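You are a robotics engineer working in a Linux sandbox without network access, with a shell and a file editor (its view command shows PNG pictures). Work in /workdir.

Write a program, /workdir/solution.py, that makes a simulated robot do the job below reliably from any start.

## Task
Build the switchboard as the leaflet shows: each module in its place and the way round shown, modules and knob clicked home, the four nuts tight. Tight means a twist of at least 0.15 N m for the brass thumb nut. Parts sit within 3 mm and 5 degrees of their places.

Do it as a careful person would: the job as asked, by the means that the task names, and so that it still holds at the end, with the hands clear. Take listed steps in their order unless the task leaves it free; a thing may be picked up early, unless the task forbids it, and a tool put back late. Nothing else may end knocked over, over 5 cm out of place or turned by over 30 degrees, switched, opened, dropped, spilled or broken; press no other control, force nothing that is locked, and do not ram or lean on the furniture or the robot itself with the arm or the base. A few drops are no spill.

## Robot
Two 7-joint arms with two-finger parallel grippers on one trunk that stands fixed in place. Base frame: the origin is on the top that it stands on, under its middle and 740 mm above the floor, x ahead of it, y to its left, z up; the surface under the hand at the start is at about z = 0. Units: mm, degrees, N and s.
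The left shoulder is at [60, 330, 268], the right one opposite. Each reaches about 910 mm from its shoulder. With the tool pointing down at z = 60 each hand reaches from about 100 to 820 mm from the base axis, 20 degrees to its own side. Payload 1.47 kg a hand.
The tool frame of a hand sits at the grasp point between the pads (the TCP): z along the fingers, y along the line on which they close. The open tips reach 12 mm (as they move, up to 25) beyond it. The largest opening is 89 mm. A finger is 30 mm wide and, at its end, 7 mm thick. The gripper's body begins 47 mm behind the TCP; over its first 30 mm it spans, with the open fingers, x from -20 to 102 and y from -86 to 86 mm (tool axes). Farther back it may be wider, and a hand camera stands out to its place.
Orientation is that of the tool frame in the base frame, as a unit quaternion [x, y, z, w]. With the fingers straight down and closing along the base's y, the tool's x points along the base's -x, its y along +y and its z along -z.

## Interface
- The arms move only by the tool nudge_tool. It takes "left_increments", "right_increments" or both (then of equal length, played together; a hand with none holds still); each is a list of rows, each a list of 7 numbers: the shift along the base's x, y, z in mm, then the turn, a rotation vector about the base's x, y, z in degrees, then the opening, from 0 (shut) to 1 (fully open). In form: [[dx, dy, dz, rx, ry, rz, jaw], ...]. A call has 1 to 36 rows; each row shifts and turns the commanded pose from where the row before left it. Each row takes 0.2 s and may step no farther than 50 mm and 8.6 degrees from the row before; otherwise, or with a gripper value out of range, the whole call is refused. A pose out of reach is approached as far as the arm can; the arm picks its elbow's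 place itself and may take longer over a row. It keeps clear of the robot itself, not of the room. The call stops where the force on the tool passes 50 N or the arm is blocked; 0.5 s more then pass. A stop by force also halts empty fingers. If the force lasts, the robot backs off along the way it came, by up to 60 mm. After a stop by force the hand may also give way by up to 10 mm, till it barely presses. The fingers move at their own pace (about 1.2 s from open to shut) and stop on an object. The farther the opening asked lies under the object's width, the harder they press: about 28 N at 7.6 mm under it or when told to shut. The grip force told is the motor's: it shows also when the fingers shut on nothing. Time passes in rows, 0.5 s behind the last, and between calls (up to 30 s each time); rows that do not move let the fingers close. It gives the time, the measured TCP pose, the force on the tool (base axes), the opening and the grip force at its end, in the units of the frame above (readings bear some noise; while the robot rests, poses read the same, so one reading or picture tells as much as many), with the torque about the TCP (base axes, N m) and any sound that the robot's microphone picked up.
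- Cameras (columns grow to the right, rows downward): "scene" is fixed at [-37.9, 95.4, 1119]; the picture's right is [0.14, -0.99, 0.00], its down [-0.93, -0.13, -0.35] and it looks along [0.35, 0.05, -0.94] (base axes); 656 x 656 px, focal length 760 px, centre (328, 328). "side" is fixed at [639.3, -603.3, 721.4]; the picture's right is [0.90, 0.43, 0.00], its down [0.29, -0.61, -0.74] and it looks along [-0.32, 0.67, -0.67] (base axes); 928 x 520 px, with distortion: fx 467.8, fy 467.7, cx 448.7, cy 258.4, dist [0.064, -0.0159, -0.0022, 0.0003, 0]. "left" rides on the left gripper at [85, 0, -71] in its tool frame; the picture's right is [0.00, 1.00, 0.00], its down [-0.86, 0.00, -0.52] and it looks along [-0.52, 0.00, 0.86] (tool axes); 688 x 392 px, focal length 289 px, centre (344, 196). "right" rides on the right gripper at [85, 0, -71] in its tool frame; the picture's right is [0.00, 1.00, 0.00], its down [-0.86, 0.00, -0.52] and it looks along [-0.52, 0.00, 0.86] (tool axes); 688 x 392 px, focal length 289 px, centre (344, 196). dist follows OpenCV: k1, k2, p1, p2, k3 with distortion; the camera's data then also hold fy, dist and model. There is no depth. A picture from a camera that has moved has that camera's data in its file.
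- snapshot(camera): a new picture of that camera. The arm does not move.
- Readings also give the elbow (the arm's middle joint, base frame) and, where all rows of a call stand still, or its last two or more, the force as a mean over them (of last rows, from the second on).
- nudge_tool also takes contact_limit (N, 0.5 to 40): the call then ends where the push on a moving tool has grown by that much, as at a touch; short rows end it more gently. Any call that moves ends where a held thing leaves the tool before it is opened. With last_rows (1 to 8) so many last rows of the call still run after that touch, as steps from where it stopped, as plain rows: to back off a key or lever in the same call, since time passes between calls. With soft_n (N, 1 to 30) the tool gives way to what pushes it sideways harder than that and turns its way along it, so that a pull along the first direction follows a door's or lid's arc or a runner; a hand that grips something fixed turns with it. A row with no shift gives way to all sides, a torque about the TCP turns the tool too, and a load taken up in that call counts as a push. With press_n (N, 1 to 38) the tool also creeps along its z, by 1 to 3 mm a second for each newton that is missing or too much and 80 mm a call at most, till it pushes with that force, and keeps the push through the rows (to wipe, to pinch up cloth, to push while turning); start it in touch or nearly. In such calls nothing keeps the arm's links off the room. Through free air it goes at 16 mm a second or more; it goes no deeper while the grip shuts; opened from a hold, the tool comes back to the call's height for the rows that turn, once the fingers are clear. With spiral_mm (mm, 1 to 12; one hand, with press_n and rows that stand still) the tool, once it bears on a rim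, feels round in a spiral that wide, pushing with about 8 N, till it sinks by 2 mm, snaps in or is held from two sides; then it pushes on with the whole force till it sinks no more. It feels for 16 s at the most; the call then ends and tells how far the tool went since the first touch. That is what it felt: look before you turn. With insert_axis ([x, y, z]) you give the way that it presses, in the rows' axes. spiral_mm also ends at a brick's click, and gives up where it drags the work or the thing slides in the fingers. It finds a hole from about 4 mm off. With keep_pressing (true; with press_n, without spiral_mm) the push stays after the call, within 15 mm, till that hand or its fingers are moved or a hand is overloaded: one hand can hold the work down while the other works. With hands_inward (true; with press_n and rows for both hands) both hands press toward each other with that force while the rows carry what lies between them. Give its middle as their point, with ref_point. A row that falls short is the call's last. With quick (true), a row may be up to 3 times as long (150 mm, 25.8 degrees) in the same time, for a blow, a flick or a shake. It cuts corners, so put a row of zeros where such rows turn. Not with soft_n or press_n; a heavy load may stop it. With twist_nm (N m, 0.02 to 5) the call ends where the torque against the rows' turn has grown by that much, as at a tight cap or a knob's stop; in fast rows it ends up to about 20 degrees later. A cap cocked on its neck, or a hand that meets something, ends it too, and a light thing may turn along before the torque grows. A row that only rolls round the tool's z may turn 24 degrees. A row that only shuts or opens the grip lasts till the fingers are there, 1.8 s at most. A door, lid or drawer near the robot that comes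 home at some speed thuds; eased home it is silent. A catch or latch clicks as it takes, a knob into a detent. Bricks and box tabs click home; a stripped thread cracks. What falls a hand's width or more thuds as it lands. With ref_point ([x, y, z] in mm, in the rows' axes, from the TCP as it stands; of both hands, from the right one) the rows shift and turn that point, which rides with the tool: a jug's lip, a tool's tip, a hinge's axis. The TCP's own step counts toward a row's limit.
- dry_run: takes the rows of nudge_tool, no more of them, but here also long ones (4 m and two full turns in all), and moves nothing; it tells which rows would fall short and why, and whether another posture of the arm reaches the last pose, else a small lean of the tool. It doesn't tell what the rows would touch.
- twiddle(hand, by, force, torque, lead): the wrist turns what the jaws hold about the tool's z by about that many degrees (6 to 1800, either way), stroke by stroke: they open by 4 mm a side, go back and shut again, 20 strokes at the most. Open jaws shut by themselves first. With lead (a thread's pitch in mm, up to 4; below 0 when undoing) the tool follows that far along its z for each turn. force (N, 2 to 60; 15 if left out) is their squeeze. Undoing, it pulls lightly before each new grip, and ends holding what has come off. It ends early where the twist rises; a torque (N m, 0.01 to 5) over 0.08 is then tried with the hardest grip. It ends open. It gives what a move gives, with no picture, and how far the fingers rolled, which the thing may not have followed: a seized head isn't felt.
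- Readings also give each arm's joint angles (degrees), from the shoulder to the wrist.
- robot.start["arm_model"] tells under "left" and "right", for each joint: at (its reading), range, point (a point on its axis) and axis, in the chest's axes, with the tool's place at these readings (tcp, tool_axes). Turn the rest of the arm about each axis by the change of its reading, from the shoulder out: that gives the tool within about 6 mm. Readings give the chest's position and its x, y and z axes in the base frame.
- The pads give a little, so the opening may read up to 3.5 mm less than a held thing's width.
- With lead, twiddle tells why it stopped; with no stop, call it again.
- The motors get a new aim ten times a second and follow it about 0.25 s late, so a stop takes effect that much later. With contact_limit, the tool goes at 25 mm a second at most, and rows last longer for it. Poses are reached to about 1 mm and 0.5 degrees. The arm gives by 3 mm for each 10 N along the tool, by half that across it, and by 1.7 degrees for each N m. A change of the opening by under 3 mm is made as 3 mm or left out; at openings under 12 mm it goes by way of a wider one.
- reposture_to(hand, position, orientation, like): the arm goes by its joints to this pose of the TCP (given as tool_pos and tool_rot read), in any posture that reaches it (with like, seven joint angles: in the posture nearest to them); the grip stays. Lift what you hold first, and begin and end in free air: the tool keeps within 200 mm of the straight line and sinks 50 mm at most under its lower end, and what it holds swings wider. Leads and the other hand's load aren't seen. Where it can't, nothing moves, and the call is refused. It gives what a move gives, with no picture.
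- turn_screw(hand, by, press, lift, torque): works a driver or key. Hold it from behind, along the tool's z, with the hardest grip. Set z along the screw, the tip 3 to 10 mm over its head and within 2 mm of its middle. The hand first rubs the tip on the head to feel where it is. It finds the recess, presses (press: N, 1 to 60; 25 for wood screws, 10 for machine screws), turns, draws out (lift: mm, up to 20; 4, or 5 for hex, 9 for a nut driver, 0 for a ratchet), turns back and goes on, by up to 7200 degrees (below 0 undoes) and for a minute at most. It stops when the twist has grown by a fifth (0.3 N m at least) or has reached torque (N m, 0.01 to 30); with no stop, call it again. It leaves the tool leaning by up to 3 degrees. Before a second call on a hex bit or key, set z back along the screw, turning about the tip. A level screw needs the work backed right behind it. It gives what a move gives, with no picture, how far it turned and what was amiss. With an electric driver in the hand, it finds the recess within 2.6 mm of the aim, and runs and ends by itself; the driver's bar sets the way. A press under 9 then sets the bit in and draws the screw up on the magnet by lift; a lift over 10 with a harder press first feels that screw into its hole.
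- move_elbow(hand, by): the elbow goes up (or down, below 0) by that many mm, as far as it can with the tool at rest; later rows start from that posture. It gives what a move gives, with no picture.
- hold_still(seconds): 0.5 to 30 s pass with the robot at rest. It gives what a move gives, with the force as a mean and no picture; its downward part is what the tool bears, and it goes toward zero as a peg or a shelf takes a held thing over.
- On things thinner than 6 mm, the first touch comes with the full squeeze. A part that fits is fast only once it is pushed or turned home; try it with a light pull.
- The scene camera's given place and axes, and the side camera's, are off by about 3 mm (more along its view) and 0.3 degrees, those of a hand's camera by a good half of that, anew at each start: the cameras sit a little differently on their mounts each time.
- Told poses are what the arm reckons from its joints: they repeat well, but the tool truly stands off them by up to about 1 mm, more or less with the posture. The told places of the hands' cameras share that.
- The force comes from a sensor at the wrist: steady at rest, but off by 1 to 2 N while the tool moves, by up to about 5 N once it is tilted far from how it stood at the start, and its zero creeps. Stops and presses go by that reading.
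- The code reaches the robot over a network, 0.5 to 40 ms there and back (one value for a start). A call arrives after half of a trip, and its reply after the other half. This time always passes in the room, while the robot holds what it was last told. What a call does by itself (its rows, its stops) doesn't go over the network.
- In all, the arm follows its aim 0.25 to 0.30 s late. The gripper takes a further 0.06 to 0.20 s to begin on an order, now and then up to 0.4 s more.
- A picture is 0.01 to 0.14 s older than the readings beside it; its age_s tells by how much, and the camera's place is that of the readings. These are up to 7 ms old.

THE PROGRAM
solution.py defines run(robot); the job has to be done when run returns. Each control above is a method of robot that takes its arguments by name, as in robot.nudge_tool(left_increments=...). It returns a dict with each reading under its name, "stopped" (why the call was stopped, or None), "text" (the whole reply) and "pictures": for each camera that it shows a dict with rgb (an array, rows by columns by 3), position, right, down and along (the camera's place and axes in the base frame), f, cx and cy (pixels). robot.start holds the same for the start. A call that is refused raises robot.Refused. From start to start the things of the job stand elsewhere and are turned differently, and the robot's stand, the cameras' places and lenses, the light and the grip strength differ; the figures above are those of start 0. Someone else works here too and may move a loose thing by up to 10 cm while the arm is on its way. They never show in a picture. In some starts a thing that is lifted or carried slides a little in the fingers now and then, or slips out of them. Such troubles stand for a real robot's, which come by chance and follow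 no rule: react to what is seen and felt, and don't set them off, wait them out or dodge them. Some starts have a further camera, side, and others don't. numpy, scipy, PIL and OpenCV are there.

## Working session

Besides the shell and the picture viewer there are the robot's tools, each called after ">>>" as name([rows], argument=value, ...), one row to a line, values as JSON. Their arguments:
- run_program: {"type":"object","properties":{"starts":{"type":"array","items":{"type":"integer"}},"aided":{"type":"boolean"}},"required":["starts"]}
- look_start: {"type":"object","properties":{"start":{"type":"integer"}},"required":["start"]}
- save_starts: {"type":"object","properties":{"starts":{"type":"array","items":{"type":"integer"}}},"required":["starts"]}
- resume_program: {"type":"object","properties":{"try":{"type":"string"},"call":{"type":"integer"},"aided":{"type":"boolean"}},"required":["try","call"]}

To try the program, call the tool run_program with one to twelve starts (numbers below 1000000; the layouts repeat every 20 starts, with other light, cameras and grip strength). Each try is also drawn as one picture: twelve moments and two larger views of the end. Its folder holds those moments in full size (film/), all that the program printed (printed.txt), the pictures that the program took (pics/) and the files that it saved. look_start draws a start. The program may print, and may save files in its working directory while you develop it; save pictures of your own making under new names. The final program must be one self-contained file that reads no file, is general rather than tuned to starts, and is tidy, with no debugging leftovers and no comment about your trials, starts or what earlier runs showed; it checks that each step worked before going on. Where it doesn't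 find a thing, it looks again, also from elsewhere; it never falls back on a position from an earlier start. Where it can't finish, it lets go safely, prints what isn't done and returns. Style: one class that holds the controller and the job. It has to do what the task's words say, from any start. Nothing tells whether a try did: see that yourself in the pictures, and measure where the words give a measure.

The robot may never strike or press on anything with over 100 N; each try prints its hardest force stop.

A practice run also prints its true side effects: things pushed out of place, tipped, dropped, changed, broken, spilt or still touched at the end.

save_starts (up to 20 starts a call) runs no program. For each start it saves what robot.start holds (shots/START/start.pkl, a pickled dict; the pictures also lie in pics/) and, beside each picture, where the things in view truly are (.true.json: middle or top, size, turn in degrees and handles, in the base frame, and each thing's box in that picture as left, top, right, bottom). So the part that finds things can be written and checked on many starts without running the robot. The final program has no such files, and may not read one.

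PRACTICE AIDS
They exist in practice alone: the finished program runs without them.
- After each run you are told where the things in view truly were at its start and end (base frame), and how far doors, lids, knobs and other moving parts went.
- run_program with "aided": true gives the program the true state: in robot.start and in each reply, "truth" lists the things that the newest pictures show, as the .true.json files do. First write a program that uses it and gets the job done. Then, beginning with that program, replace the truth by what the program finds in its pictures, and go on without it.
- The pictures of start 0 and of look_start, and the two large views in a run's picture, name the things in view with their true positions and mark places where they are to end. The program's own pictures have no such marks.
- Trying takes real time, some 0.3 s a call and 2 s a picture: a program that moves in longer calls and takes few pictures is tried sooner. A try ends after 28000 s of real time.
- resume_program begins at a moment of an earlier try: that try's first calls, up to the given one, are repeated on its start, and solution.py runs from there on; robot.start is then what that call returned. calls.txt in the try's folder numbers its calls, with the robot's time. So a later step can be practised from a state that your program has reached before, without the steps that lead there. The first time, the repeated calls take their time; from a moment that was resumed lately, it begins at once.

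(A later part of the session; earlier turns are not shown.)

```bash
cd /workdir; cat src/b1_shapes.py src/c_body.py
```

```text
# ---------------------------------------------------------------- shapes

def oblong(width, height, x=0.0, y=0.0):
    return np.array([[-1, -1], [1, -1], [1, 1], [-1, 1]]) * [width / 2, height / 2] + [x, y]


def disc(diameter, x=0.0, y=0.0):
    angles = np.linspace(0, 2 * np.pi, 16, endpoint=False)
    return np.c_[np.cos(angles), np.sin(angles)] * diameter * 0.507 + [x, y]


def ring(outline, height):
    return np.c_[outline, np.full(len(outline), height)]


def edge_rows(start, end, faces, spacing, smooth=False):
    """Points along an edge, each with the edge's way and the normals of the two faces that meet there."""
    count = max(1, round(norm(end - start) / spacing))
    return [np.r_[start + (end - start) * (i + 0.5) / count, unit(end - start), faces[0], faces[1], smooth]
            for i in range(count)]


def face_rows(polygon, normal, material, spacing):
    """Points all over a face, each with the face's normal, its share of the area and its material."""
    axes = np.array([unit(polygon[1] - polygon[0]), unit(np.cross(normal, polygon[1] - polygon[0]))])
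    flat = (polygon - polygon[0]) @ axes.T
    low, size = flat.min(0), np.ptp(flat, axis=0)
    counts = np.ceil(size / spacing).astype(int)
    cells = low + (np.argwhere(np.ones(counts)) + 0.5) * size / counts
    return [np.r_[polygon[0] + cell @ axes, normal, np.prod(size / counts), MATERIALS.index(material)]
            for cell in cells[within(flat, cells)]]


def within(outline, points):
    sides, offsets = np.roll(outline, -1, 0) - outline, points[:, None] - outline
    return (sides[:, 0] * offsets[..., 1] >= sides[:, 1] * offsets[..., 0]).all(1)


def prism(outline, bottom, top, material, top_outline=None, spacing=2.0):
    """A convex solid between two level outlines."""
    low, high = ring(outline, bottom), ring(outline if top_outline is None else top_outline, top)
    sides = unit(np.cross(low - np.roll(low, 1, 0), high - low))
    edges, faces = [], face_rows(high, UP, material, spacing) + face_rows(low[::-1], -UP, material, spacing)
    for i, side in enumerate(sides):
        edges += edge_rows(high[i - 1], high[i], (UP, side), spacing) + edge_rows(low[i - 1], low[i], (-UP, side), spacing)
        edges += edge_rows(low[i - 1], high[i - 1], (sides[i - 1], side), spacing, smooth=len(sides) > 4)
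        faces += face_rows(np.array([low[i - 1], low[i], high[i], high[i - 1]]), side, material, spacing)
    planes = np.c_[np.vstack([sides, UP, -UP]), -np.r_[(sides * low).sum(1), top, -bottom]]
    return Record(edges=np.array(edges), faces=np.array(faces), solids=[planes], corners=np.vstack([low, high]))


def marked(shape, outlines, height, material=None, spacing=2.0):
    """The shape with patches of another material on its top; without a material they are openings."""
    edges, faces = list(shape.edges), shape.faces.copy()
    for outline in outlines:
        border = ring(outline, height)
        edges += [row for i in range(len(border)) for row in edge_rows(border[i - 1], border[i], (UP, UP), spacing)]
        inside = within(outline, faces[:, :2]) & (np.abs(faces[:, 2] - height) < 0.01)
        if material:
            faces[inside, 7] = MATERIALS.index(material)
        else:
            faces = faces[~inside]
    return Record(edges=np.array(edges), faces=faces, solids=shape.solids, corners=shape.corners)


def moved(shape, frame):
    def carry(rows, vectors):
        turned = [rows[:, 3 * i:3 * i + 3] @ frame[:3, :3].T for i in range(1, vectors + 1)]
        return np.hstack([apply(frame, rows[:, :3]), *turned, rows[:, 3 * vectors + 3:]])
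    return Record(edges=carry(shape.edges, 3), faces=carry(shape.faces, 1), corners=apply(frame, shape.corners),
                  solids=[planes @ inverse(frame) for planes in shape.solids])


def joined(*shapes):
    solids = [planes for shape in shapes for planes in shape.solids]
    faces = np.vstack([shape.faces for shape in shapes])
    outside = faces[:, :3] + 0.1 * faces[:, 3:6]
    faces = faces[np.all([(outside @ planes[:, :3].T + planes[:, 3]).max(1) > 0 for planes in solids], axis=0)]
    return Record(edges=np.vstack([shape.edges for shape in shapes]), solids=solids,
                  faces=np.random.default_rng(0).permutation(faces), corners=np.vstack([s.corners for s in shapes]))


def module_shape(kind):
    body, cap = (41.1, 44.4) if kind in WIDE else (18.7, 22)
    colour = {"charger": "grey", "fan": "blue", "lamp": "red", "breaker": "black"}.get(kind, "white")
    face = prism(oblong(cap, 44.6), BODY_HEIGHT, CAP_TOP, colour)
    parts = [prism(oblong(body - 4.6, 33.8), 0, 3, "black", oblong(body, 38.4)),
             prism(oblong(body, 38.4), 3, BODY_HEIGHT, "black")]
    if kind == "charger":
        face = marked(face, [oblong(13.2, 5.35, 0, y) for y in (-9.2, 9.2)], CAP_TOP, "black")
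    elif kind == "socket":
        pins = (8, 0, 9.5), (5.25, -10.2, -2.6), (5.25, 10.2, -2.6), (6.6, -9.45, -13.6), (6.6, 9.45, -13.6)
        face = marked(face, [disc(*pin) for pin in pins], CAP_TOP, "black")
    elif kind == "fan":
        parts.append(prism(disc(5.8), CAP_TOP, 37, "grey"))
    elif kind == "lamp":
        parts.append(prism(disc(14), CAP_TOP, 32, "red", disc(8)))
    elif kind == "breaker":
        parts.append(prism(oblong(11.3, 7.7, 0, -9), CAP_TOP, 35, "orange"))
    else:
        paddle = marked(prism(oblong(18.2, 40.3), -4, 0, "white"), [oblong(10, 4, 0, 14.5)], 0, "red")
        parts.append(moved(paddle, pose((0, 0, 30.5), roll=-4)))
    return joined(face, *parts)


def openings_of(kind):
    if kind == "grid":
        return [oblong(41.85 if module in WIDE else 19.35, 39.3, x, y) for module, x, y in SLOTS]
    return [oblong(181, 46.3, 0, y) for y in (-37, 37)] if kind == "cover" else []


@lru_cache(None)
def shape_of(kind):
    """The shape of a kind of thing; a number stands for the box with that many of the steps done."""
    if isinstance(kind, int):
        box = marked(prism(oblong(*PLATE), 0, BOX_TOP, "wood", spacing=5), [oblong(194.4, 138.6)], BOX_TOP, "wood", 5)
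        studs = [prism(disc(4.6, *stud), BOX_TOP, STUD_TOP - 1.5, "brass") for stud in STUDS]
        return joined(box, *studs, *(moved(shape_of(part), pose(place)) for part, *place in STEPS[:kind]))
    if kind == "knob":
        return joined(prism(disc(26), 0, 14.2, "black"), prism(disc(26), 14.2, 16, "black", disc(22.5)))
    if kind == "nut":
        head = marked(prism(disc(22), 10.5, NUT_TOP, "brass"), [disc(4.9)], NUT_TOP, "black")
        return joined(prism(disc(14.8), 0, 10.5, "brass"), head)
    if kind in PLATES:
        thickness, material = (GRID_TOP - BOX_TOP, "grey") if kind == "grid" else (COVER_TOP - GRID_TOP, "beige")
        holes = openings_of(kind) + [disc(5.6, *stud) for stud in STUDS]
        return joined(marked(prism(oblong(*PLATE), 0, thickness, material, spacing=5), holes, thickness, spacing=5))
    if kind == "leaflet":
        return joined(prism(oblong(160, 420, 80), 0, 267, "white", oblong(6, 420, 157), spacing=15))
    return module_shape(kind)


@lru_cache(None)
def rests_of(kind):
    """The poses in which a part can lie on the table, its middle over the origin; upright comes first."""
    points = shape_of(kind).corners
    middle, planes, rests = middle_of(kind), ConvexHull(points).equations, []
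    downs = [-UP, (-1, 0, 0), UP] + ([] if kind in ROUND else [(1, 0, 0), (0, 1, 0), (0, -1, 0)])
    for down in downs:
        plane = planes[np.argmax((planes[:, :3] @ down) / -(planes[:, :3] @ middle + planes[:, 3]))]
        rest = pose()
        rest[:3, :3] = Rotation.align_vectors([-UP], [plane[:3]])[0].as_matrix()
        rests.append(shifted(rest, [*-apply(rest, middle)[:2], -plane[3]]))
    return rests


def middle_of(kind):
    return UP * (16 if kind in WIDE + NARROW else {"knob": KNOB_TOP / 2, "nut": 13}.get(kind, 0))


def like_turns(kind):
    """The turns about its own z that leave a thing as it was."""
    return range(0, 360, 30) if kind in ROUND else (0, 180) if kind in (0, "cover", "charger", "fan", "lamp") else (0,)

# ---------------------------------------------------------------- the robot's body and obstacles

def tip_reach(opening):
    """How far the fingertips stand beyond the TCP."""
    return float(np.interp(opening, (0, 12, 26, 34, 45, 55, 70, 89), (24.4, 24.9, 24.8, 24.3, 23.4, 22, 18.5, 12)))


def block(frame, size, rounding=0.0):
    """A box about the frame's origin, its upright edges rounded with this radius."""
    half = np.array(size, float) / 2
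    return Record(frame=frame, back=inverse(frame), half=half, rounding=rounding, radius=norm(half))


def bounding_block(kind, frame):
    points = shape_of(kind).corners
    size = np.ptp(points, axis=0)
    return block(frame @ pose(points.min(0) + size / 2), size, size[0] / 2 if kind in ROUND else 0)


def corners(solid):
    return apply(solid.frame, np.array(list(product((-1, 1), repeat=3))) * solid.half)


def surface_points(solid, spacing):
    axes = [np.linspace(-1, 1, int(np.ceil(2 * half / spacing)) + 1) for half in solid.half]
    cells = np.array(list(product(*axes)))
    return apply(solid.frame, cells[np.abs(cells).max(1) == 1] * solid.half)


def distance(solid, points):
    over = np.abs(apply(solid.back, points)) - solid.half + [solid.rounding, solid.rounding, 0]
    across = norm(over[:, :2].clip(0)) + over[:, :2].max(1).clip(None, 0) - solid.rounding
    over = np.c_[across, over[:, 2]]
    return norm(over.clip(0)) + over.max(1).clip(None, 0)


def clearance(points, solids, enough=40.0):
    """The least distance from the points to any of the solids, counted up to enough."""
    middle = (points.min(0) + points.max(0)) / 2
    spread = norm(points - middle).max()
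    near = [s for s in solids if norm(s.frame[:3, 3] - middle) < spread + s.radius + enough]
    return min([enough] + [distance(s, points).min() for s in near])


@lru_cache(None)
def finger_blocks(opening):
    """Tips, pads and links of both fingers, in the tool frame."""
    tip = tip_reach(opening)
    knuckle = np.array([np.interp(opening, (0, 45, 55, 89), values) for values in ((52, 70, 74, 85), (-36, -48, -52, -64))])
    root = np.array([opening / 2 + 13, tip - 44])
    along = knuckle - root
    blocks = []
    for side in (pose(), pose(yaw=180)):
        link = pose((0, *(root + knuckle) / 2), roll=heading(along)) @ pose((0, 0, -9))
        blocks += [block(side @ pose((0, opening / 2 + 3.5, tip - 5)), (30, 7, 10)),
                   block(side @ pose((0, opening / 2 + 6.5, tip - 30)), (30, 13, 42)),
                   block(side @ link, (26, norm(along), 18))]
    return blocks


@lru_cache(None)
def hand_points(opening):
    """Points all over the fingers, and over the gripper's body with its camera, in the tool frame."""
    fingers = finger_blocks(opening)
    body = [block(pose((3, 0, -66)), (46, 102, 42)), block(pose((0, 0, -120)), (70, 100, 66)),
            block(pose((0, 0, -215)), (92, 92, 124)), block(pose((-43, 0, -96)), (26, 40, 36)),
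            block(pose((88, 0, -80), pitch=-CAMERA_LEAN), (28, 34, 28)),
            block(pose((54, 0, -103), pitch=-CAMERA_LEAN), (56, 14, 10))]
    return (np.vstack([surface_points(b, 6) for b in fingers if b.half[0] == 15]),
            np.vstack([surface_points(b, 14) for b in body + [b for b in fingers if b.half[0] != 15]]))


def arm_model(start, hand):
    model = start["arm_model"][hand]
    chest = pose(start["chest position"])
    chest[:3, :3] = np.transpose(start["chest axes"])
    tool = pose(model["tcp"])
    tool[:3, :3] = Rotation.from_matrix(np.transpose(model["tool_axes"])).as_matrix()
    axes = np.array(model["axis"]) @ chest[:3, :3].T
    return Record(zero=np.array(model["at"]), limits=np.array(model["range"]), tool=chest @ tool,
                  points=apply(chest, model["point"]), axes=axes / norm(axes)[:, None], sense=np.sign(axes[0, 2]))


def forward(arm, joints):
    """The tool's pose at these joint angles, with a point on each joint's axis and the axes."""
    turns = Rotation.from_rotvec(arm.axes * np.radians(joints - arm.zero)[:, None]).as_matrix()
    frame, points, axes = np.eye(4), np.empty((7, 3)), np.empty((7, 3))
    for i in range(7):
        points[i], axes[i] = apply(frame, arm.points[i]), frame[:3, :3] @ arm.axes[i]
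        frame[:3, :3] = frame[:3, :3] @ turns[i]
        frame[:3, 3] = points[i] - frame[:3, :3] @ arm.points[i]
    return frame @ arm.tool, points, axes


def posture(arm, tool):
    """Joint angles that give this pose with the elbow straight up, or None if it is out of reach."""
    wrist = apply(tool, (0, 0, -247)) - arm.points[0]
    if norm(wrist) > 725:
        return None
    bearing = heading(wrist + [60, 0, 0])
    twist = wrap(tool_numbers(tool)[3] - bearing - 180)
    joints = np.array([arm.sense * bearing, 0, 0, 110, 0, 70, -arm.sense * twist])
    for _ in range(30):
        now, points, axes = forward(arm, joints)
        error = np.r_[difference(now, tool) * np.repeat([1 / 300, np.pi / 180], 3), -np.radians(joints[2])]
        if np.abs(error).max() < 1e-3:
            joints[6] = wrap(joints[6])
            return joints
        rates = np.vstack([np.cross(axes, now[:3, 3] - points).T / 300, axes.T, np.eye(7)[2]])
        step = np.degrees(np.linalg.solve(rates.T @ rates + 1e-4 * np.eye(7), rates.T @ error))
        joints += step * min(1, 25 / np.abs(step).max())
    return None


def strain(arm, joints):
    """How awkward a posture is: 0 if easy, about 1 near a joint's end, infinite out of reach."""
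    if joints is None or joints[3] < 18 or (joints < arm.limits[:, 0] + 2).any() or (joints > arm.limits[:, 1] - 2).any():
        return np.inf
    excess = ((45 - joints[3]) / 30, (joints[3] - 160) / 20, (abs(joints[6]) - 150) / 40,
              (abs(joints[4]) - 50) / 70, (-joints[1] - 50) / 50)
    return float(np.sum(np.clip(excess, 0, None)))


def links(arm, joints):
    """The corners of a line that runs through the arm's links, from the shoulder to the flange."""
    _, points, axes = forward(arm, joints)
    return np.array([points[1], points[3], points[4] + 230 * axes[4], points[4], points[6]])


def link_blocks(line):
    blocks = []
    for start, end in zip(line, line[1:]):
        along = end - start
        frame = pose((start + end) / 2, heading(along), np.degrees(np.arccos(unit(along)[2])))
        blocks.append(block(frame, np.add((0, 0, norm(along)), 2 * LINK_RADIUS), LINK_RADIUS))
    return blocks


# ---------------------------------------------------------------- grasps

@lru_cache(None)
def grasps_of(kind):
    """The ways to hold a part, as tool poses in its frame. Only the upright ones serve for fitting it."""
    if kind in PLATES:
        width, places = (34.8, [(0, -3)]) if kind == "grid" else (27.6, [(-29, 0.5), (29, 0.5)])
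        return [Record(tool=tool_pose((x, 0, z + tip_reach(width)), flip), width=width, opening=round(width) + 16,
                       cost=0.0, fits=True) for x, z in places for flip in (0, 180)]
    # Each hold is the fingers' lean from the part's z, and the x and z of the middle of their tips.
    holds = {"knob": ((0, 0, 5), (60, -4.2, 14.5), (90, -5, 8), (130, -8.5, 3), (180, 0, 11)),
             "nut": ((0, 0, 11), (60, -1, 15.5), (71, -4, 15), (130, -8.5, 9), (180, 0, 20))}.get(
        kind, ((0, 0, 21), (60, -2.9, 19), (83, -4.5, 22.5), (41, 0, 17), (23, 4.2, 16.3), (106, -3.8, 26.2),
               (130, -4, 14.5), (180, 0, 25)))
    grasps = []
    for (rank, (lean, x, z)), side in product(enumerate(holds), range(0, 360, 30 if kind in ROUND else 90)):
        across = kind not in ROUND and side % 180 > 0
        width = {"knob": 25.6, "nut": 21.6}.get(kind, 22 if across and kind in NARROW else 44.6)
        for flip in (0, 180) if lean % 180 else (0,):
            tool = pose(yaw=side) @ pose((x, 0, z), pitch=lean) @ tool_pose(UP * tip_reach(width), flip)
            grasps.append(Record(tool=tool, width=width, opening=round(width) + 13, cost=0.06 * rank + 0.2 * across,
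                                 fits=lean == 0 and not across))
    return grasps


def is_workable(tool):
    """Whether the fingers close about level and don't lean too far."""
    return abs(tool[2, 1]) < 0.1 and tool[2, 2] < -0.45 and tool[2, 0] > -0.68


def off_the_table(tool, width):
    """The pose raised as far as the fingertips need to stay off the table."""
    return shifted(tool, UP * max(0, 1.5 - apply(tool, hand_points(round(width))[0])[:, 2].min()))
```

```bash
cd /workdir; cat src/e1_moves.py src/e2_looks.py
```

```text
# ---------------------------------------------------------------- the controller

class Switchboard:
    """Drives both arms, one at a time, and builds the switchboard.

    A step that goes wrong raises RuntimeError; the hand is then freed and the step is begun anew.
    """

    def __init__(self, robot):
        self.robot, self.readings = robot, robot.start
        self.arms = {hand: arm_model(robot.start, hand) for hand in HANDS}
        self.table = np.array([[np.inf] * 2, [-np.inf] * 2])
        for self.hand, self.arm in self.arms.items():
            picture = robot.start["pictures"][self.hand]
            self.arm.aim, self.arm.opening, self.arm.idle = self.tool(), FULL_OPENING, self.joints()
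            self.arm.mount, self.arm.hue = np.eye(4), mat_colour(make_view(picture, np.eye(4)))
            self.measure_table(self.view(picture, []))
        self.board, self.leaflet, self.loose, self.stands = None, None, [], []
        self.held, self.lost_at, self.tare, self.snapped = None, None, np.zeros(3), False
        self.failures, self.faults = [], []

    # ------------------------------------------------------------ readings and plain moves

    def reading(self, name):
        return self.readings[f"{self.hand}_{name}"]

    def tool(self):
        frame = pose(self.reading("tool_pos"))
        frame[:3, :3] = Rotation.from_quat(self.reading("tool_rot")).as_matrix()
        return frame

    def joints(self):
        return np.array(self.reading("joint angles"))

    def force(self):
        return np.array(self.reading("contact_force")) - self.tare

    def command(self, control, **arguments):
        """Calls one of the robot's controls, and returns why it stopped early, if it did."""
        self.readings = getattr(self.robot, control)(**arguments)
        self.snapped |= "snap" in str(self.readings.get("heard"))
        stopped = self.readings["stopped"] or ""
        if stopped:
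            self.arm.aim = self.tool()
        if self.held and ("left the tool" in stopped or self.reading("width") < self.held.grasp.width / 2):
            kind, self.held, self.lost_at = self.held.kind, None, self.tool()[:3, 3]
            raise RuntimeError(f"the {kind} slipped out of the fingers")
        return stopped

    def rows(self, step, count, **options):
        row = [*(np.asarray(step) / count).tolist(), self.arm.opening / FULL_OPENING]
        return self.command("nudge_tool", **{f"{self.hand}_increments": [row] * count}, **options)

    def nudge(self, goal, stride=25, **options):
        """Moves the tool straight to a pose close by."""
        step, self.arm.aim = difference(self.arm.aim, goal), goal
        count = int(np.clip(np.ceil(max(norm(step[:3]) / stride, norm(step[3:]) / 7)), 1, 36))
        return self.rows(step, count, **options)

    def rise(self, by):
        return self.nudge(shifted(self.arm.aim, UP * by))

    def set_fingers(self, opening):
        self.arm.opening = opening
        self.rows(np.zeros(6), 1)

    def let_go(self, opening):
        """Takes the load off the hand and opens it."""
        self.nudge(self.tool())
        self.held = None
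        self.set_fingers(opening)

    # ------------------------------------------------------------ keeping clear

    def robot_blocks(self, hand):
        """The camera mast, both arms' feet, and the other arm where it stands idle."""
        other = self.arms[HANDS[hand == HANDS[0]]]
        line, tool = links(other, other.idle), forward(other, other.idle)[0]
        feet = [block(pose((*arm.points[0, :2], 165)), (126, 126, 330), 63) for arm in self.arms.values()]
        return [block(pose((8, 0, 68)), (132, 112, 136), 45), block(pose((-10, 10, 550)), (90, 90, 1100), 45), *feet,
                *link_blocks(line), block(tool @ pose((25, 0, -75)), (160, 172, 190), 50)]

    def obstacles(self, hand, without=()):
        """The robot, the walls behind the table and at its left end, and everything on it."""
        far, left = self.table[1]
        solids = self.robot_blocks(hand) + [block(pose((far + 100, 0, 400)), (200, 3000, 1600)),
                                            block(pose((300, left + 100, 400)), (3000, 200, 1600))]
        if not self.board:
            return solids + [block(pose((400, 0, 0)), (800, 3000, 200))]
        solids.append(block(self.leaflet.frame @ pose(pitch=30) @ pose((60, 0, 155)), (124, 450, 316)))
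        solids += [block(pose(stand[:3, 3] * [1, 1, 0], heading(stand[:, 0])), (*PLATE, 2 * STRIP_TOP)) for stand in self.stands]
        return solids + [bounding_block(thing.kind, thing.frame) for thing in [self.board, *self.loose]
                         if not any(thing is other for other in without)]

    def room(self, hand, joints, opening, obstacles, load=None):
        """By how much the fingers, the hand, the arm and a load are clearer than they have to be."""
        arm = self.arms[hand]
        tool, line = forward(arm, joints)[0], links(arm, joints)
        fingers, body = (apply(tool, points) for points in hand_points(round(opening)))
        along = np.vstack([np.linspace(start, end, 6) for start, end in zip(line, line[1:])])[3:]
        spare = [clearance(fingers, obstacles) - 2.5, clearance(body, obstacles) - 7, body[:, 2].min() - 10,
                 clearance(along, obstacles, LINK_RADIUS + 30) - LINK_RADIUS]
        return min(spare + ([] if load is None else [clearance(apply(tool, load), obstacles) - 4]))

    def effort(self, hand, tool, opening, obstacles):
        """How awkward or cramped it is to come down to this pose; infinite where it can't be done."""
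        arm = self.arms[hand]
        joints = posture(arm, tool)
        cost = strain(arm, joints)
        room = self.room(hand, joints, opening, obstacles) if cost < np.inf else -1
        if room < 0:
            return np.inf
        failed = sum(hand == other and norm(difference(tool, known)) < 25 for other, known in self.failures)
        return max(cost, strain(arm, posture(arm, shifted(tool, UP * HOVER)))) + max(0, 10 - room) / 20 + 0.7 * failed

    def aloft(self, tool, height):
        """The pose raised to at least this height, at an easy distance from the shoulder."""
        out = tool[:2, 3] - self.arm.points[0, :2]
        return shifted(tool, [*(unit(out) * np.clip(norm(out), 250, 600) - out), max(0, height - tool[2, 3])])

    def ways(self, goal):
        start = self.tool()
        yield [goal]
        for height in (150, 200, 260, 330):
            first, last = (shifted(tool, UP * max(0, height - tool[2, 3])) for tool in (start, goal))
            middle = self.aloft(tool_pose(np.minimum((start[:3, 3] + goal[:3, 3]) / 2, (400, np.inf, 0))), height)
            middle = turned(middle, 180 + heading(middle[:2, 3] - self.arm.points[0, :2]), middle[:3, 3])
            yield from ([last, goal], [first, goal], [first, last, goal])
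            yield [self.aloft(start, height), self.aloft(goal, height), goal]
            yield [self.aloft(start, height), middle, self.aloft(goal, height), goal]

    def is_clear(self, postures, obstacles):
        """Whether the arm and its load stay clear while the joints go from each posture to the next."""
        load = surface_points(bounding_block(self.held.kind, self.held.grip), 15) if self.held else None
        opening = self.held.grasp.width if self.held else self.arm.opening
        least = min(10, *(self.room(self.hand, postures[end], opening, obstacles, load) - 2 for end in (0, -1)))
        for start, end in zip(postures, postures[1:]):
            for joints in np.linspace(start, end, int(norm((end - start) * [1, 1, 1, 1, 0.5, 0.5, 0.3]) / 2.5) + 2):
                if forward(self.arm, joints)[0][2, 3] < 60 or self.room(self.hand, joints, opening, obstacles, load) < least:
                    return False
        return True

    def swing(self, joints):
        """Goes by the joints to a posture, in halves where the tool would stray far from the straight line."""
        places = np.array([forward(self.arm, between)[0][:3, 3] for between in np.linspace(self.joints(), joints, 9)])
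        stray = norm(places - np.linspace(places[0], places[-1], 9)).max()
        if stray > 150 or places[:, 2].min() < places[[0, -1], 2].min() - 35:
            self.swing((self.joints() + joints) / 2)
            return self.swing(joints)
        goal = forward(self.arm, joints)[0]
        stopped = self.command("reposture_to", hand=self.hand, position=goal[:3, 3].tolist(), like=joints.tolist(),
                               orientation=Rotation.from_matrix(goal[:3, :3]).as_quat().tolist())
        if stopped:
            raise RuntimeError(f"the {self.hand} arm was stopped on its way")
        self.arm.aim = goal

    def travel(self, goal):
        """Takes the hand through free air to a pose, by the first way that is clear."""
        if norm(difference(self.arm.aim, goal)) < 20:
            self.nudge(goal)
            return
        obstacles = self.obstacles(self.hand)
        for stops in self.ways(goal):
            postures = [self.joints()] + [posture(self.arm, stop) for stop in stops]
            if all(strain(self.arm, joints) < np.inf for joints in postures[1:]) and self.is_clear(postures, obstacles):
                try:
                    for joints in postures[1:]:
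                        if np.abs(joints - self.joints()).max() > 1:
                            self.swing(joints)
                    return
                except self.robot.Refused:
                    continue
        raise RuntimeError(f"the {self.hand} hand found no clear way")

    def park(self):
        """Takes the hand up and out to its own side."""
        base, (right, left) = self.arm.points[0], self.table[:, 1]
        y = max(base[1], left - 200) if self.hand == "left" else min(base[1], right + 200)
        out = np.array([np.sqrt(max(330 ** 2 - (y - base[1]) ** 2, 150 ** 2)), y - base[1]])
        self.travel(tool_pose((*(base[:2] + out), 300), 180 + heading(out)))
        self.arm.idle = self.joints()

    def use(self, hand):
        if hand != self.hand:
            self.park()
            self.hand, self.arm = hand, self.arms[hand]

    # ------------------------------------------------------------ looking

    def view(self, picture, solids):
        """A picture of the hand at work made ready for use, without its fingers and these solids."""
        view = make_view(picture, self.arm.mount)
        fingers = [apply(self.tool(), corners(finger)) for finger in finger_blocks(round(self.reading("width")))]
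        for points in fingers + [corners(solid) for solid in solids]:
            view.usable[silhouette(view, points, 3)] = 0
        weigh_colours(view, self.arm.hue)
        view.hand = self.hand
        return view

    def snapshot(self):
        return self.view(self.robot.snapshot(camera=self.hand)["pictures"][self.hand], self.robot_blocks(self.hand))

    def measure_table(self, view):
        places = on_level(view, np.argwhere(view.mat)[::7, ::-1], 0)[:, :2]
        low, high = np.percentile(places, (0.05, 99.95), axis=0)
        self.table = np.array([np.minimum(self.table[0], low), np.maximum(self.table[1], high)])

    def close_off(self, view):
        """Leaves out of the search what lies beyond the table or behind the leaflet."""
        outline = oblong(self.table[1, 0], np.ptp(self.table[:, 1]), self.table[1, 0] / 2, self.table[:, 1].mean())
        view.open &= silhouette(view, ring(outline, 0), 0)
        view.open[covered(view, "leaflet", self.leaflet.frame, 12)] = 0

    def lookouts(self):
        """Poses from which the cameras see all of the table, each with its hand."""
        right, left = self.table[:, 1]
        for hand, outer, inner in (("left", left - 220, 60), ("right", right + 220, -60)):
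            inner += (left + right) / 2
            for x, y, lean in ((490, outer, 0), (430, outer, 19), (430, inner, 19), (490, inner, 0)):
                yield hand, camera_at((x, y, 300), 180, lean)

    def survey(self):
        """Finds everything on the table, and how the cameras sit on their mounts."""
        views = []
        for hand, tool in self.lookouts():
            self.use(hand)
            self.travel(tool)
            views.append(self.snapshot())
        across = np.arange(self.table[0, 1] + 80, self.table[1, 1] - 80, 30)
        self.leaflet = find_large(views, "leaflet", 0, range(450, 680, 25), across, [0])
        for view in views:
            self.close_off(view)
        self.board, *self.loose = (find_large(views, kind, STRIP_TOP * (kind in PLATES), range(100, 600, 30), across, range(0, 180, 20))
                                   for kind in (0, *PLATES))
        self.stands = [plate.frame for plate in self.loose]
        for hand in reversed(HANDS):
            self.calibrate(hand)
        for view in views:
            view.camera = view.camera @ self.arms[view.hand].mount
            self.find_parts(view)

    def calibrate(self, hand):
        """Looks at a plate from three turns of the wrist alone, and fits the camera's mount to that."""
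        self.use(hand)
        base, obstacles, options = self.arm.points[0], self.obstacles(hand), []
        for plate, out in product(self.loose, (0, 50, 100)):
            place = plate.frame[:3, 3] + out * unit((plate.frame[:3, 3] - base) * [1, 1, 0]) + UP * 156
            tools = [tool_pose(place, heading(place - base) + 180 + turn) for turn in (-110, 0, 110)]
            cost = sum(self.effort(hand, tool, FULL_OPENING, obstacles) for tool in tools) + out / 300 + norm(place - base) / 2000
            options.append((cost, plate, tools))
        for _, plate, tools in sorted(options, key=lambda option: option[0])[:3]:
            views = []
            for tool in tools:
                self.travel(tool)
                views.append(self.snapshot())
            frame, mount, quality = fit_mount(views, shape_of(plate.kind), self.refound(views, plate).frame)
            if quality > 0.45:
                plate.frame, self.arm.mount = frame, mount
                return

    def refound(self, views, thing):
        """A known thing fitted anew; a large one that isn't where it was is sought round about."""
        found = identified(views, thing)
        if thing.kind not in STOCK and not is_sound(found):
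            xs, ys = thing.frame[:2, 3, None] + np.arange(-120, 121, 30)
            found = best_of([found, find_large(views, thing.kind, thing.frame[2, 3], xs, ys, range(0, 180, 20))])
        return found

    def find_parts(self, view):
        """Brings the list of small parts up to date with what a view shows."""
        for thing in [self.board] + [plate for plate in self.loose if plate.kind in PLATES]:
            view.open[silhouette(view, apply(thing.frame, shape_of(thing.kind).corners), 5)] = 0
        for stand in self.stands:
            view.open[silhouette(view, apply(stand, np.vstack([ring(oblong(*PLATE), z) for z in (-STRIP_TOP, 0)])), 5)] = 0
        for thing in sorted(self.loose, key=lambda thing: norm(thing.frame[:3, 3] - view.camera[:3, 3])):
            if thing.kind in PLATES:
                continue
            now = appraised([view], thing.kind, thing.frame, thing.quality)
            if now.shown > 0.6 and now.seen_from < 450 and (now.match < 0.4 or now.seen_from < max(230, 0.8 * thing.seen_from)):
                now = self.refound([view], thing)
                if is_sound(now):
                    vars(thing).update(vars(now))
                elif now.match < 0.4:
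                    self.loose = [other for other in self.loose if other is not thing]
                    continue
            view.open[covered(view, thing.kind, thing.frame, 5)] = 0
        tried = []
        while places := [place for place in blobs(view, 450) if all(norm(place - other) > 20 for other in tried)]:
            tried.append(places[0])
            thing = recognise([view], places[0])
            if is_sound(thing) and thing.shown > 0.7:
                self.loose = [other for other in self.loose if norm(centre(other) - centre(thing)) > 20] + [thing]
                view.open[covered(view, thing.kind, thing.frame, 5)] = 0

    def check_grip(self, view):
        """Measures how the held thing sits in the fingers, and takes it out of the view."""
        held, tool = self.held, self.tool()
        for slack in (2.5, 7, 14):
            grip, quality = fit_in_hand(view, shape_of(held.kind), tool, held.grip, slack)
            if is_sound(appraised([view], held.kind, tool @ grip, quality)):
                break
        else:
            raise RuntimeError(f"the {held.kind} doesn't sit in the fingers as it should")
        held.grip = grip
        hidden = covered(view, held.kind, tool @ grip, 3)
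        view.usable[hidden] = view.open[hidden] = 0

    def look(self):
        """Takes a picture and brings all that it shows up to date. Returns the large things that it bore out."""
        view, confirmed = self.snapshot(), []
        if self.held:
            self.check_grip(view)
        self.close_off(view)
        for thing in [self.board] + [plate for plate in self.loose if plate.kind in PLATES]:
            now = appraised([view], thing.kind, thing.frame, thing.quality)
            if now.shown > 0.15 and now.seen_from < 330:
                now = self.refound([view], thing)
                if is_sound(now):
                    now.frame = nearest_like(thing.kind, now.frame, thing.frame)
                    vars(thing).update(vars(now))
                    confirmed.append(thing.kind)
        self.find_parts(view)
        return confirmed

    def best_lookout(self, place):
        """The hand and pose that most easily look straight down from a place."""
        def cost(hand, yaw):
            effort = self.effort(hand, camera_at(place, yaw), FULL_OPENING, self.obstacles(hand))
            return effort + 0.3 * (hand != self.hand) + abs(yaw - 180) / 600

        hand, yaw = min(product(HANDS, range(0, 360, 45)), key=lambda option: cost(*option))
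        return hand, camera_at(place, yaw)

    def searches(self):
        if self.lost_at is not None:
            yield self.best_lookout((*self.lost_at[:2], 280))
        yield from self.lookouts()
        for thing in [thing for thing in self.loose if thing.seen_from > 230]:
            yield self.best_lookout(centre(thing) + (-60, 0, 200))

    def seek(self, kind):
        """The loose parts of a kind; if none is known, they are looked for."""
        searches = self.searches()
        while not (parts := [thing for thing in self.loose if thing.kind == kind]):
            hand, tool = next(searches, (None, None))
            if not hand:
                raise RuntimeError(f"no {kind} was found")
            with suppress(RuntimeError):
                self.use(hand)
                self.travel(tool)
                self.look()
        self.lost_at = None
        return parts
```

```bash
cd /workdir; cat src/e3_job.py; cat dev/offline.py dev/sol.py dev/build.sh
```

```text
    # ------------------------------------------------------------ planning

    def free_spots(self, part):
        """Places where a part can be set down, the nearest to its way to the board first."""
        spots = np.array(list(product(range(180, 660, 20), np.arange(*self.table[:, 1], 20)[4:-3], [12])))
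        spots = np.vstack([centre(part), spots])
        room = np.min([distance(solid, spots) for solid in self.obstacles(self.hand, [part])], axis=0)
        detour = norm(spots - centre(part)) + norm(spots - centre(self.board))
        costs, chosen = (detour - detour.min()) / 1200 + (80 - room).clip(0) / 150, []
        for i in np.argsort(costs):
            if room[i] > 42 and all(norm(spots[i] - spot) > 55 for _, spot in chosen):
                chosen.append((costs[i], spots[i]))
        return chosen[:24]

    def plan(self, part, goals, most_moves):
        """The easiest first move toward one of the goals, of the fewest moves that get the part there."""
        obstacles = {(hand, last): self.obstacles(hand, [part, self.board] if last else [part])
                     for hand in HANDS for last in (False, True)}
        known, spots = {}, self.free_spots(part) if most_moves > 1 else []

        def effort(hand, frame, grasp, last=False, slack=0.5):
            tool = frame @ grasp.tool
            if not is_workable(tool):
                return np.inf
            key = (hand, last, grasp.opening, slack, *np.round(tool[:3] * [50, 50, 50, 1]).ravel())
            if key not in known:
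                raised = off_the_table(tool, grasp.width)
                known[key] = (np.inf if raised[2, 3] - tool[2, 3] > slack else
                              self.effort(hand, raised, grasp.opening, obstacles[hand, last]))
                if last and part.kind == "nut" and known[key] < np.inf:
                    known[key] += 150 / (self.free_roll(hand, tool, obstacles[hand, last]) + 1e-9) - 1
            return known[key]

        def route(frame, moves):
            picks = [(effort(hand, frame, grasp) + grasp.cost + 0.1 * (hand != self.hand), hand, grasp)
                     for hand in HANDS for grasp in grasps_of(part.kind) if grasp.fits or moves > 1]
            picks, best = sorted((pick for pick in picks if pick[0] < np.inf), key=lambda pick: pick[0]), Record(cost=np.inf)
            rests = rests_of(part.kind)[:1 if moves == 2 else 2] if moves > 1 else []
            targets = [(0, goal) for goal in goals] if moves == 1 else (
                (extra, pose((*spot[:2], 0), yaw) @ rest) for extra, spot in spots for rest in rests for yaw in range(0, 360, 30))
            for extra, target in targets if picks else ():
                if best.cost < picks[0][0] + extra + 0.25 * (moves - 1):
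                    break
                for cost, hand, grasp in picks:
                    if cost + extra < best.cost:
                        cost += extra + effort(hand, target, grasp, moves == 1, 0.5 if target[2, 2] > 0.9 else 12)
                        cost += route(target, moves - 1).cost if moves > 1 and cost < best.cost else 0
                        if cost < best.cost:
                            best = Record(cost=cost, part=part, hand=hand, grasp=grasp, target=target, last=moves == 1)
            return best

        for moves in range(1, most_moves + 1):
            move = route(part.frame, moves)
            if move.cost < np.inf:
                move.cost += moves
                break
        return move

    def free_roll(self, hand, tool, obstacles):
        """How far the hand can roll clockwise from this pose, up to one stroke."""
        arm, joints = self.arms[hand], posture(self.arms[hand], tool)
        for angle in range(15, 151, 15):
            rolled = joints + np.eye(7)[6] * arm.sense * angle
            if strain(arm, rolled) == np.inf or self.room(hand, rolled, 35, obstacles) < 0:
                return angle - 15
        return 150

    def next_move(self, kind, seat):
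        turns = (0, 180) if kind == "grid" else like_turns(kind)
        goals = [self.board.frame @ seat @ pose(yaw=turn) for turn in turns]
        parts = sorted(self.seek(kind), key=lambda part: (part.frame[2, 2] < 0.9, norm(centre(part) - goals[0][:3, 3])))
        for most_moves in (1,) if kind in PLATES else (1, 2, 4):
            best = Record(cost=np.inf)
            for part in parts:
                best = min(best, self.plan(part, goals, most_moves), key=lambda move: move.cost)
                if best.cost < most_moves + 0.8:
                    break
            if best.cost < np.inf:
                return best
        raise RuntimeError(f"there is no way to take the {kind} to its place")

    # ------------------------------------------------------------ taking, carrying and setting down

    def pick(self, move):
        """Looks at the part from above, and takes it if it still lies as the move has it."""
        part, grasp, kind, planned = move.part, move.grasp, move.part.kind, move.part.frame
        self.use(move.hand)
        self.failures.append((self.hand, planned @ grasp.tool))
        if self.arm.opening != grasp.opening:
            self.set_fingers(grasp.opening)
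        self.travel(shifted(planned @ grasp.tool, UP * HOVER))
        part.seen_from = np.inf
        self.look()
        frame = nearest_like(kind, part.frame, planned)
        if part.seen_from == np.inf:
            raise RuntimeError(f"the {kind} wasn't seen where it lay")
        if part.kind != kind or norm(difference(planned, frame)) > 10:
            self.failures.pop()
            raise RuntimeError(f"the {kind} lies otherwise than it seemed")
        tool = off_the_table(frame @ grasp.tool, grasp.width)
        if self.effort(self.hand, tool, grasp.opening - 3, self.obstacles(self.hand, [part])) == np.inf:
            raise RuntimeError(f"there is no room to take the {kind}")
        self.nudge(shifted(tool, UP * 40))
        if self.nudge(tool, stride=5, contact_limit=6):
            raise RuntimeError(f"the fingers met something at the {kind}")
        self.set_fingers(0)
        if abs(self.reading("width") - grasp.width) > 2.5:
            self.set_fingers(grasp.opening)
            raise RuntimeError(f"the fingers didn't close on the {kind}")
        self.held = Record(kind=kind, grasp=grasp, grip=inverse(tool) @ frame, origin=frame)
        self.loose = [thing for thing in self.loose if thing is not part]
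        self.rise(HOVER)
        self.failures.pop()

    def carry_over(self, place, on_board):
        """Brings the held thing above a place on the table or the board; returns the tool's pose down there."""
        def goal():
            return (self.board.frame @ place if on_board else place) @ inverse(self.held.grip)

        height = HOVER + 10 * (self.held.kind in PLATES) - place[2, 3] if on_board else HOVER
        for _ in range(4):
            self.travel(shifted(goal(), UP * height))
            if self.board.kind not in self.look() and on_board:
                raise RuntimeError("the board wasn't seen where it stood")
            if norm(difference(self.arm.aim, shifted(goal(), UP * height))) < 8:
                self.nudge(shifted(goal(), UP * height))
                self.tare, self.snapped = np.array(self.reading("contact_force")), False
                return goal()
        raise RuntimeError(f"the {self.held.kind} didn't come to rest over its place")

    def set_down(self, frame):
        held, tool = self.held, self.carry_over(frame, False)
        if clearance(apply(frame, shape_of(held.kind).corners), [bounding_block(t.kind, t.frame) for t in self.loose]) < 2:
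            raise RuntimeError(f"the place for the {held.kind} is taken")
        self.release_at(tool, frame)

    def release_at(self, tool, frame):
        held = self.held
        self.nudge(shifted(off_the_table(tool, held.grasp.width), UP * 30))
        self.nudge(off_the_table(shifted(tool, UP * -2), held.grasp.width), stride=4, contact_limit=3)
        self.let_go(held.grasp.opening)
        self.loose.append(Record(kind=held.kind, frame=frame, quality=0.5, seen_from=HOVER))
        self.rise(HOVER)

    def recover(self):
        """Gets the hand clear after a setback; what it holds goes back where it came from."""
        self.nudge(shifted(self.tool(), UP * max(0, 135 - self.tool()[2, 3])))
        if self.held:
            tool = self.held.origin @ inverse(self.held.grip)
            self.travel(shifted(tool, UP * HOVER))
            self.release_at(tool, self.held.origin)

    # ------------------------------------------------------------ fitting the parts

    def height_over(self, goal):
        return self.tool()[2, 3] - goal[2, 3]

    def bear_down(self, goal, above, most):
        """Pushes down in small steps, giving way sideways, until low enough, a snap or this force."""
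        for _ in range(45):
            push = self.force()
            if self.snapped or push[2] > most or self.height_over(goal) < above:
                break
            self.nudge(shifted(self.arm.aim, [*(0.09 * push[:2]).clip(-1.2, 1.2), -1.2 if push[2] < 8 else -2]))

    def enter(self, goal, above, engaged, most):
        """Lowers the held part until it is that far above its goal, or at least engaged; else feels for the way in."""
        if self.nudge(shifted(goal, UP * above), stride=4, contact_limit=6 if self.held.kind in PLATES else 3.5):
            self.bear_down(goal, above + 0.7, most)
        if self.height_over(goal) > engaged:
            self.nudge(self.tool())
            self.rows(np.zeros(6), 5, press_n=max(most, 9), spiral_mm=3)
            self.arm.aim = self.tool()
        if self.height_over(goal) > engaged:
            raise RuntimeError(f"the {self.held.kind} didn't go into its place")

    def touch(self, point, opening):
        """Lifts the fingers off a part and feels down onto a point of it; returns the tool's pose if it is home."""
        self.rise(24)
        self.set_fingers(opening)
        home = shifted(self.arm.aim, point - apply(self.arm.aim, UP * tip_reach(opening)))
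        self.nudge(shifted(home, UP * 19))
        self.tare = np.array(self.reading("contact_force"))
        self.nudge(shifted(home, UP * -3), stride=4, contact_limit=3)
        return home

    def click_home(self, kind, seat):
        """Presses a module or the knob home with the fingertips, astride what stands out of its face."""
        top = {"knob": KNOB_TOP, "rocker": 30.5}.get(kind, CAP_TOP)
        beside = [x - seat[0, 3] for other, x, y, _ in STEPS[:self.board.kind] if other in NARROW and y == seat[1, 3]]
        aside = -4 * sum(np.sign(gap) for gap in beside if abs(gap) < 25)
        for along in (0, 3, -3):
            home = self.touch(apply(self.board.frame @ seat, (aside, along, top)), {"fan": 20, "lamp": 22, "breaker": 33}.get(kind, 0))
            unloaded = self.arm.aim
            self.bear_down(home, -3, 42)
            height = self.height_over(home)
            self.nudge(unloaded)
            if self.snapped and height < 2:
                return
        self.faults.append(f"a {kind} didn't click home")

    def fit_module(self, goal, seat):
        held = self.held
        self.enter(goal, *((1, 8, 19) if held.kind == "knob" else (6.5, 14.5, 14)))
        self.let_go(round(held.grasp.width) + 9)
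        self.click_home(held.kind, seat)

    def fit_grid(self, goal, seat):
        self.enter(goal, -1.5, 2.5, 12)
        self.let_go(46)

    def fit_cover(self, goal, seat):
        """The fingers can't follow the cover between the modules, so it slides the rest of the way on the studs."""
        above = 60.5 + tip_reach(self.held.grasp.width) - goal[2, 3]
        self.enter(goal, above, above + 2, 8)
        self.let_go(36)
        for _ in range(3):
            home = self.touch(apply(self.board.frame, (0, 0, COVER_TOP)), 0)
            if self.height_over(home) < 1.8:
                return
            self.rows(np.zeros(6), 5, press_n=12, spiral_mm=2)
            self.arm.aim = self.tool()
        self.faults.append("the cover doesn't lie flat")

    def fit_nut(self, goal, seat):
        stroke = max(30, self.free_roll(self.hand, goal, self.obstacles(self.hand, [self.board])))
        self.enter(goal, 2, 9, 4)
        self.held, tight = None, False
        for _ in range(3300 // stroke):
            tight = "rose to the torque" in self.command("twiddle", hand=self.hand, by=stroke, lead=0.8, torque=0.2)
            self.arm.aim, self.arm.opening = self.tool(), 31
            if tight:
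                break
            back = wrap(tool_numbers(goal)[3] - tool_numbers(self.arm.aim)[3])
            self.rows([0, 0, 0, *(self.arm.aim[:3, 2] * -back)], int(abs(back) / 22) + 1)
            self.arm.aim = self.tool()
        self.set_fingers(36)
        home = self.touch(apply(self.board.frame @ seat, UP * NUT_TOP), 0)
        if not tight or self.height_over(home) > 2:
            self.faults.append("a nut isn't tight on the cover")

    # ------------------------------------------------------------ the job

    def do_step(self, kind, seat):
        """Makes one move with a part of this kind; says whether that fitted it."""
        move = self.next_move(kind, seat)
        place = pose(seat[:3, 3], round(heading((inverse(self.board.frame) @ move.target)[:, 0]) / 30) * 30)
        self.pick(move)
        if not move.last:
            self.set_down(move.target)
            return False
        goal = self.carry_over(place, True)
        {"grid": self.fit_grid, "cover": self.fit_cover, "nut": self.fit_nut}.get(kind, self.fit_module)(goal, seat)
        if kind == "grid":
            self.board.frame = self.board.frame @ shifted(place, -place[:3, 3])
        self.board.kind += 1
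        self.rise(max(0, 135 - self.arm.aim[2, 3]))
        return True

    def build(self):
        self.survey()
        for number, (kind, *place) in enumerate(STEPS):
            self.failures = []
            for _ in range(14):
                try:
                    self.do_step(kind, pose(place))
                except (RuntimeError, self.robot.Refused) as setback:
                    print(f"Trying again: {setback}.")
                    self.recover()
                if self.board.kind > number:
                    break
            else:
                self.faults.append(f"the {kind} and the parts after it aren't fitted")
                break
        self.park()
        print("Not done: " + "; ".join(self.faults) + "." if self.faults else "The switchboard is built.")


def run(robot):
    Switchboard(robot).build()
from sol import *
import json
from multiprocessing import Pool
cv2.setNumThreads(1)
def truth_of(n):
    seen={}
    for f in glob.glob(f'/workdir/shots/{n}/pics/*.true.json'):
        for t in json.load(open(f))['things']: seen[t['name'],tuple(t['centre'])]=t
    return [true_frame(t) for t in seen.values()]
class Fake:
    class Refused(Exception): pass
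    def __init__(s,n): s.start=pickle.load(open(f'/workdir/shots/{n}/start.pkl','rb'))
class Dry(Switchboard):
    swings=0
    def put(s,T,q=None):
        q=posture(s.arm,T) if q is None else q
        s.readings=dict(s.readings); h=s.hand
        s.readings[h+'_tool_pos']=T[:3,3]; s.readings[h+'_tool_rot']=Rotation.from_matrix(T[:3,:3]).as_quat(); s.readings[h+'_joint angles']=q; s.readings['stopped']=None
    def command(s,control,**k):
        if control=='reposture_to': s.swings+=1; q=np.array(k['like']); s.put(forward(s.arm,q)[0],q)
        else: s.put(s.arm.aim)
        s.readings[s.hand+'_width']=s.arm.opening or s.want
        return ''
    def look(s):
        for t in s.loose: t.seen_from=100
        return [s.board.kind]
    def pick(s,m): s.want=m.grasp.width; s.m=m; s.out.append(f"{m.part.kind[:3]}{m.hand[0].upper()}{'' if m.last else '~'}{m.cost:.1f}"); super().pick(m)
    def fit_module(s,goal,seat): s.nudge(goal); s.held=None; s.arm.opening=0; s.rise(30)
    fit_grid=fit_cover=fit_nut=fit_module
    def survey(s):
        n=s.n; rng=np.random.default_rng(n+s.seed)
        for hand,T in s.lookouts(): s.use(hand); s.travel(T)
        th=[Record(kind=0 if k=='box' else k,frame=T,quality=1,seen_from=300) for k,T in truth_of(n)]
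        s.board=[t for t in th if t.kind==0][0]; s.loose=[t for t in th if t.kind!=0]; s.stands=[t.frame for t in s.loose if t.kind in PLATES]
        s.leaflet=Record(frame=pose((567,s.table[:,1].mean()+rng.uniform(-15,15),0)))
        while sum(t.kind=='nut' for t in s.loose)<4:
            p=np.array([rng.uniform(330,520),s.table[:,1].mean()+rng.uniform(-400,400),10])
            if clearance(p[None],s.obstacles('left'),60)>40: s.loose.append(Record(kind='nut',frame=pose(p*[1,1,0]),quality=1,seen_from=300))
    def recover(s): s.out.append('!'); super().recover()
def one(n):
    import io,contextlib
    d=Dry(Fake(n)); d.n=n; d.seed=0; d.out=[]; t=time.time(); b=io.StringIO()
    with contextlib.redirect_stdout(b):
        try: d.build()
        except Exception as e:
            import traceback; print(traceback.format_exc()[-600:])
    return f"{n} t{time.time()-t:.0f} sw{d.swings} {' '.join(d.out)} {sorted(set(b.getvalue().splitlines())) if '!' in d.out else b.getvalue().strip()}"
if __name__=='__main__':
    for r in Pool(2).imap(one,list(map(int,sys.argv[1:])) or range(20)): print(r,flush=True)
import glob,pickle,time,sys,os
exec(''.join(open(f).read() for f in sorted(glob.glob('/workdir/src/*.py'))))
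np.set_printoptions(suppress=True,linewidth=200,precision=2)
NAMES={'wooden':'box','module':'grid','cover':'cover','rocker':'rocker','five-pin':'socket','trip':'breaker','fan':'fan','pilot':'lamp','charging':'charger','regulator':'knob'}
def true_frame(t):
    k=NAMES[t['name'].split()[0]]; x,y,z=t['centre']
    if t['tilt']>45:
        zc=17.5 if k=='breaker' else 16
        return k,pose((x,y,8.72+zc*.122),t['yaw'],-83)@pose((0,0,-zc))
    return k,pose((x,y,14 if k in('grid','cover') else 0),t['yaw'])
def blind(view,tool,w):
    for b in finger_blocks(w): view.usable[silhouette(view,apply(tool,corners(b)),4)]=0
def draw(view,items,gamma=.7,scale=1):
    im=(255*(view.rgb.clip(0,255)/255)**gamma).astype(np.uint8)[:,:,::-1].copy(); im[view.usable==0,2]=im[view.usable==0,2]//2+60
    im=cv2.resize(im,None,fx=scale,fy=scale,interpolation=cv2.INTER_CUBIC)
    for S,T in items:
        for q in seen_edges(view,S,inverse(view.camera)@T)[1]: cv2.circle(im,tuple(np.round(((q+.5)*scale-.5)*8).astype(int)),5,(255,255,0),-1,cv2.LINE_AA,3)
    return im
def sheet(ims,cols,out='/workdir/pics/a.png'):
    H=max(i.shape[0] for i in ims);W=max(i.shape[1] for i in ims)
    ims=[cv2.copyMakeBorder(i,0,H-i.shape[0],0,W-i.shape[1],0) for i in ims]
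    while len(ims)%cols: ims.append(ims[0]*0)
    cv2.imwrite(out,np.vstack([np.hstack(ims[i:i+cols]) for i in range(0,len(ims),cols)]))
#!/bin/bash
# build.sh lab file -> experiment;  build.sh [devfile] -> whole program
cd /workdir
if [ "$1" = lab ]; then cat src/a_head.py src/c_body.py dev/lab.py dev/$2 > solution.py
else cat src/*.py > solution.py; [ -n "$1" ] && cat dev/$1 >> solution.py; fi
python3 -c "import ast;ast.parse(open('solution.py').read())" && wc -l solution.py
```

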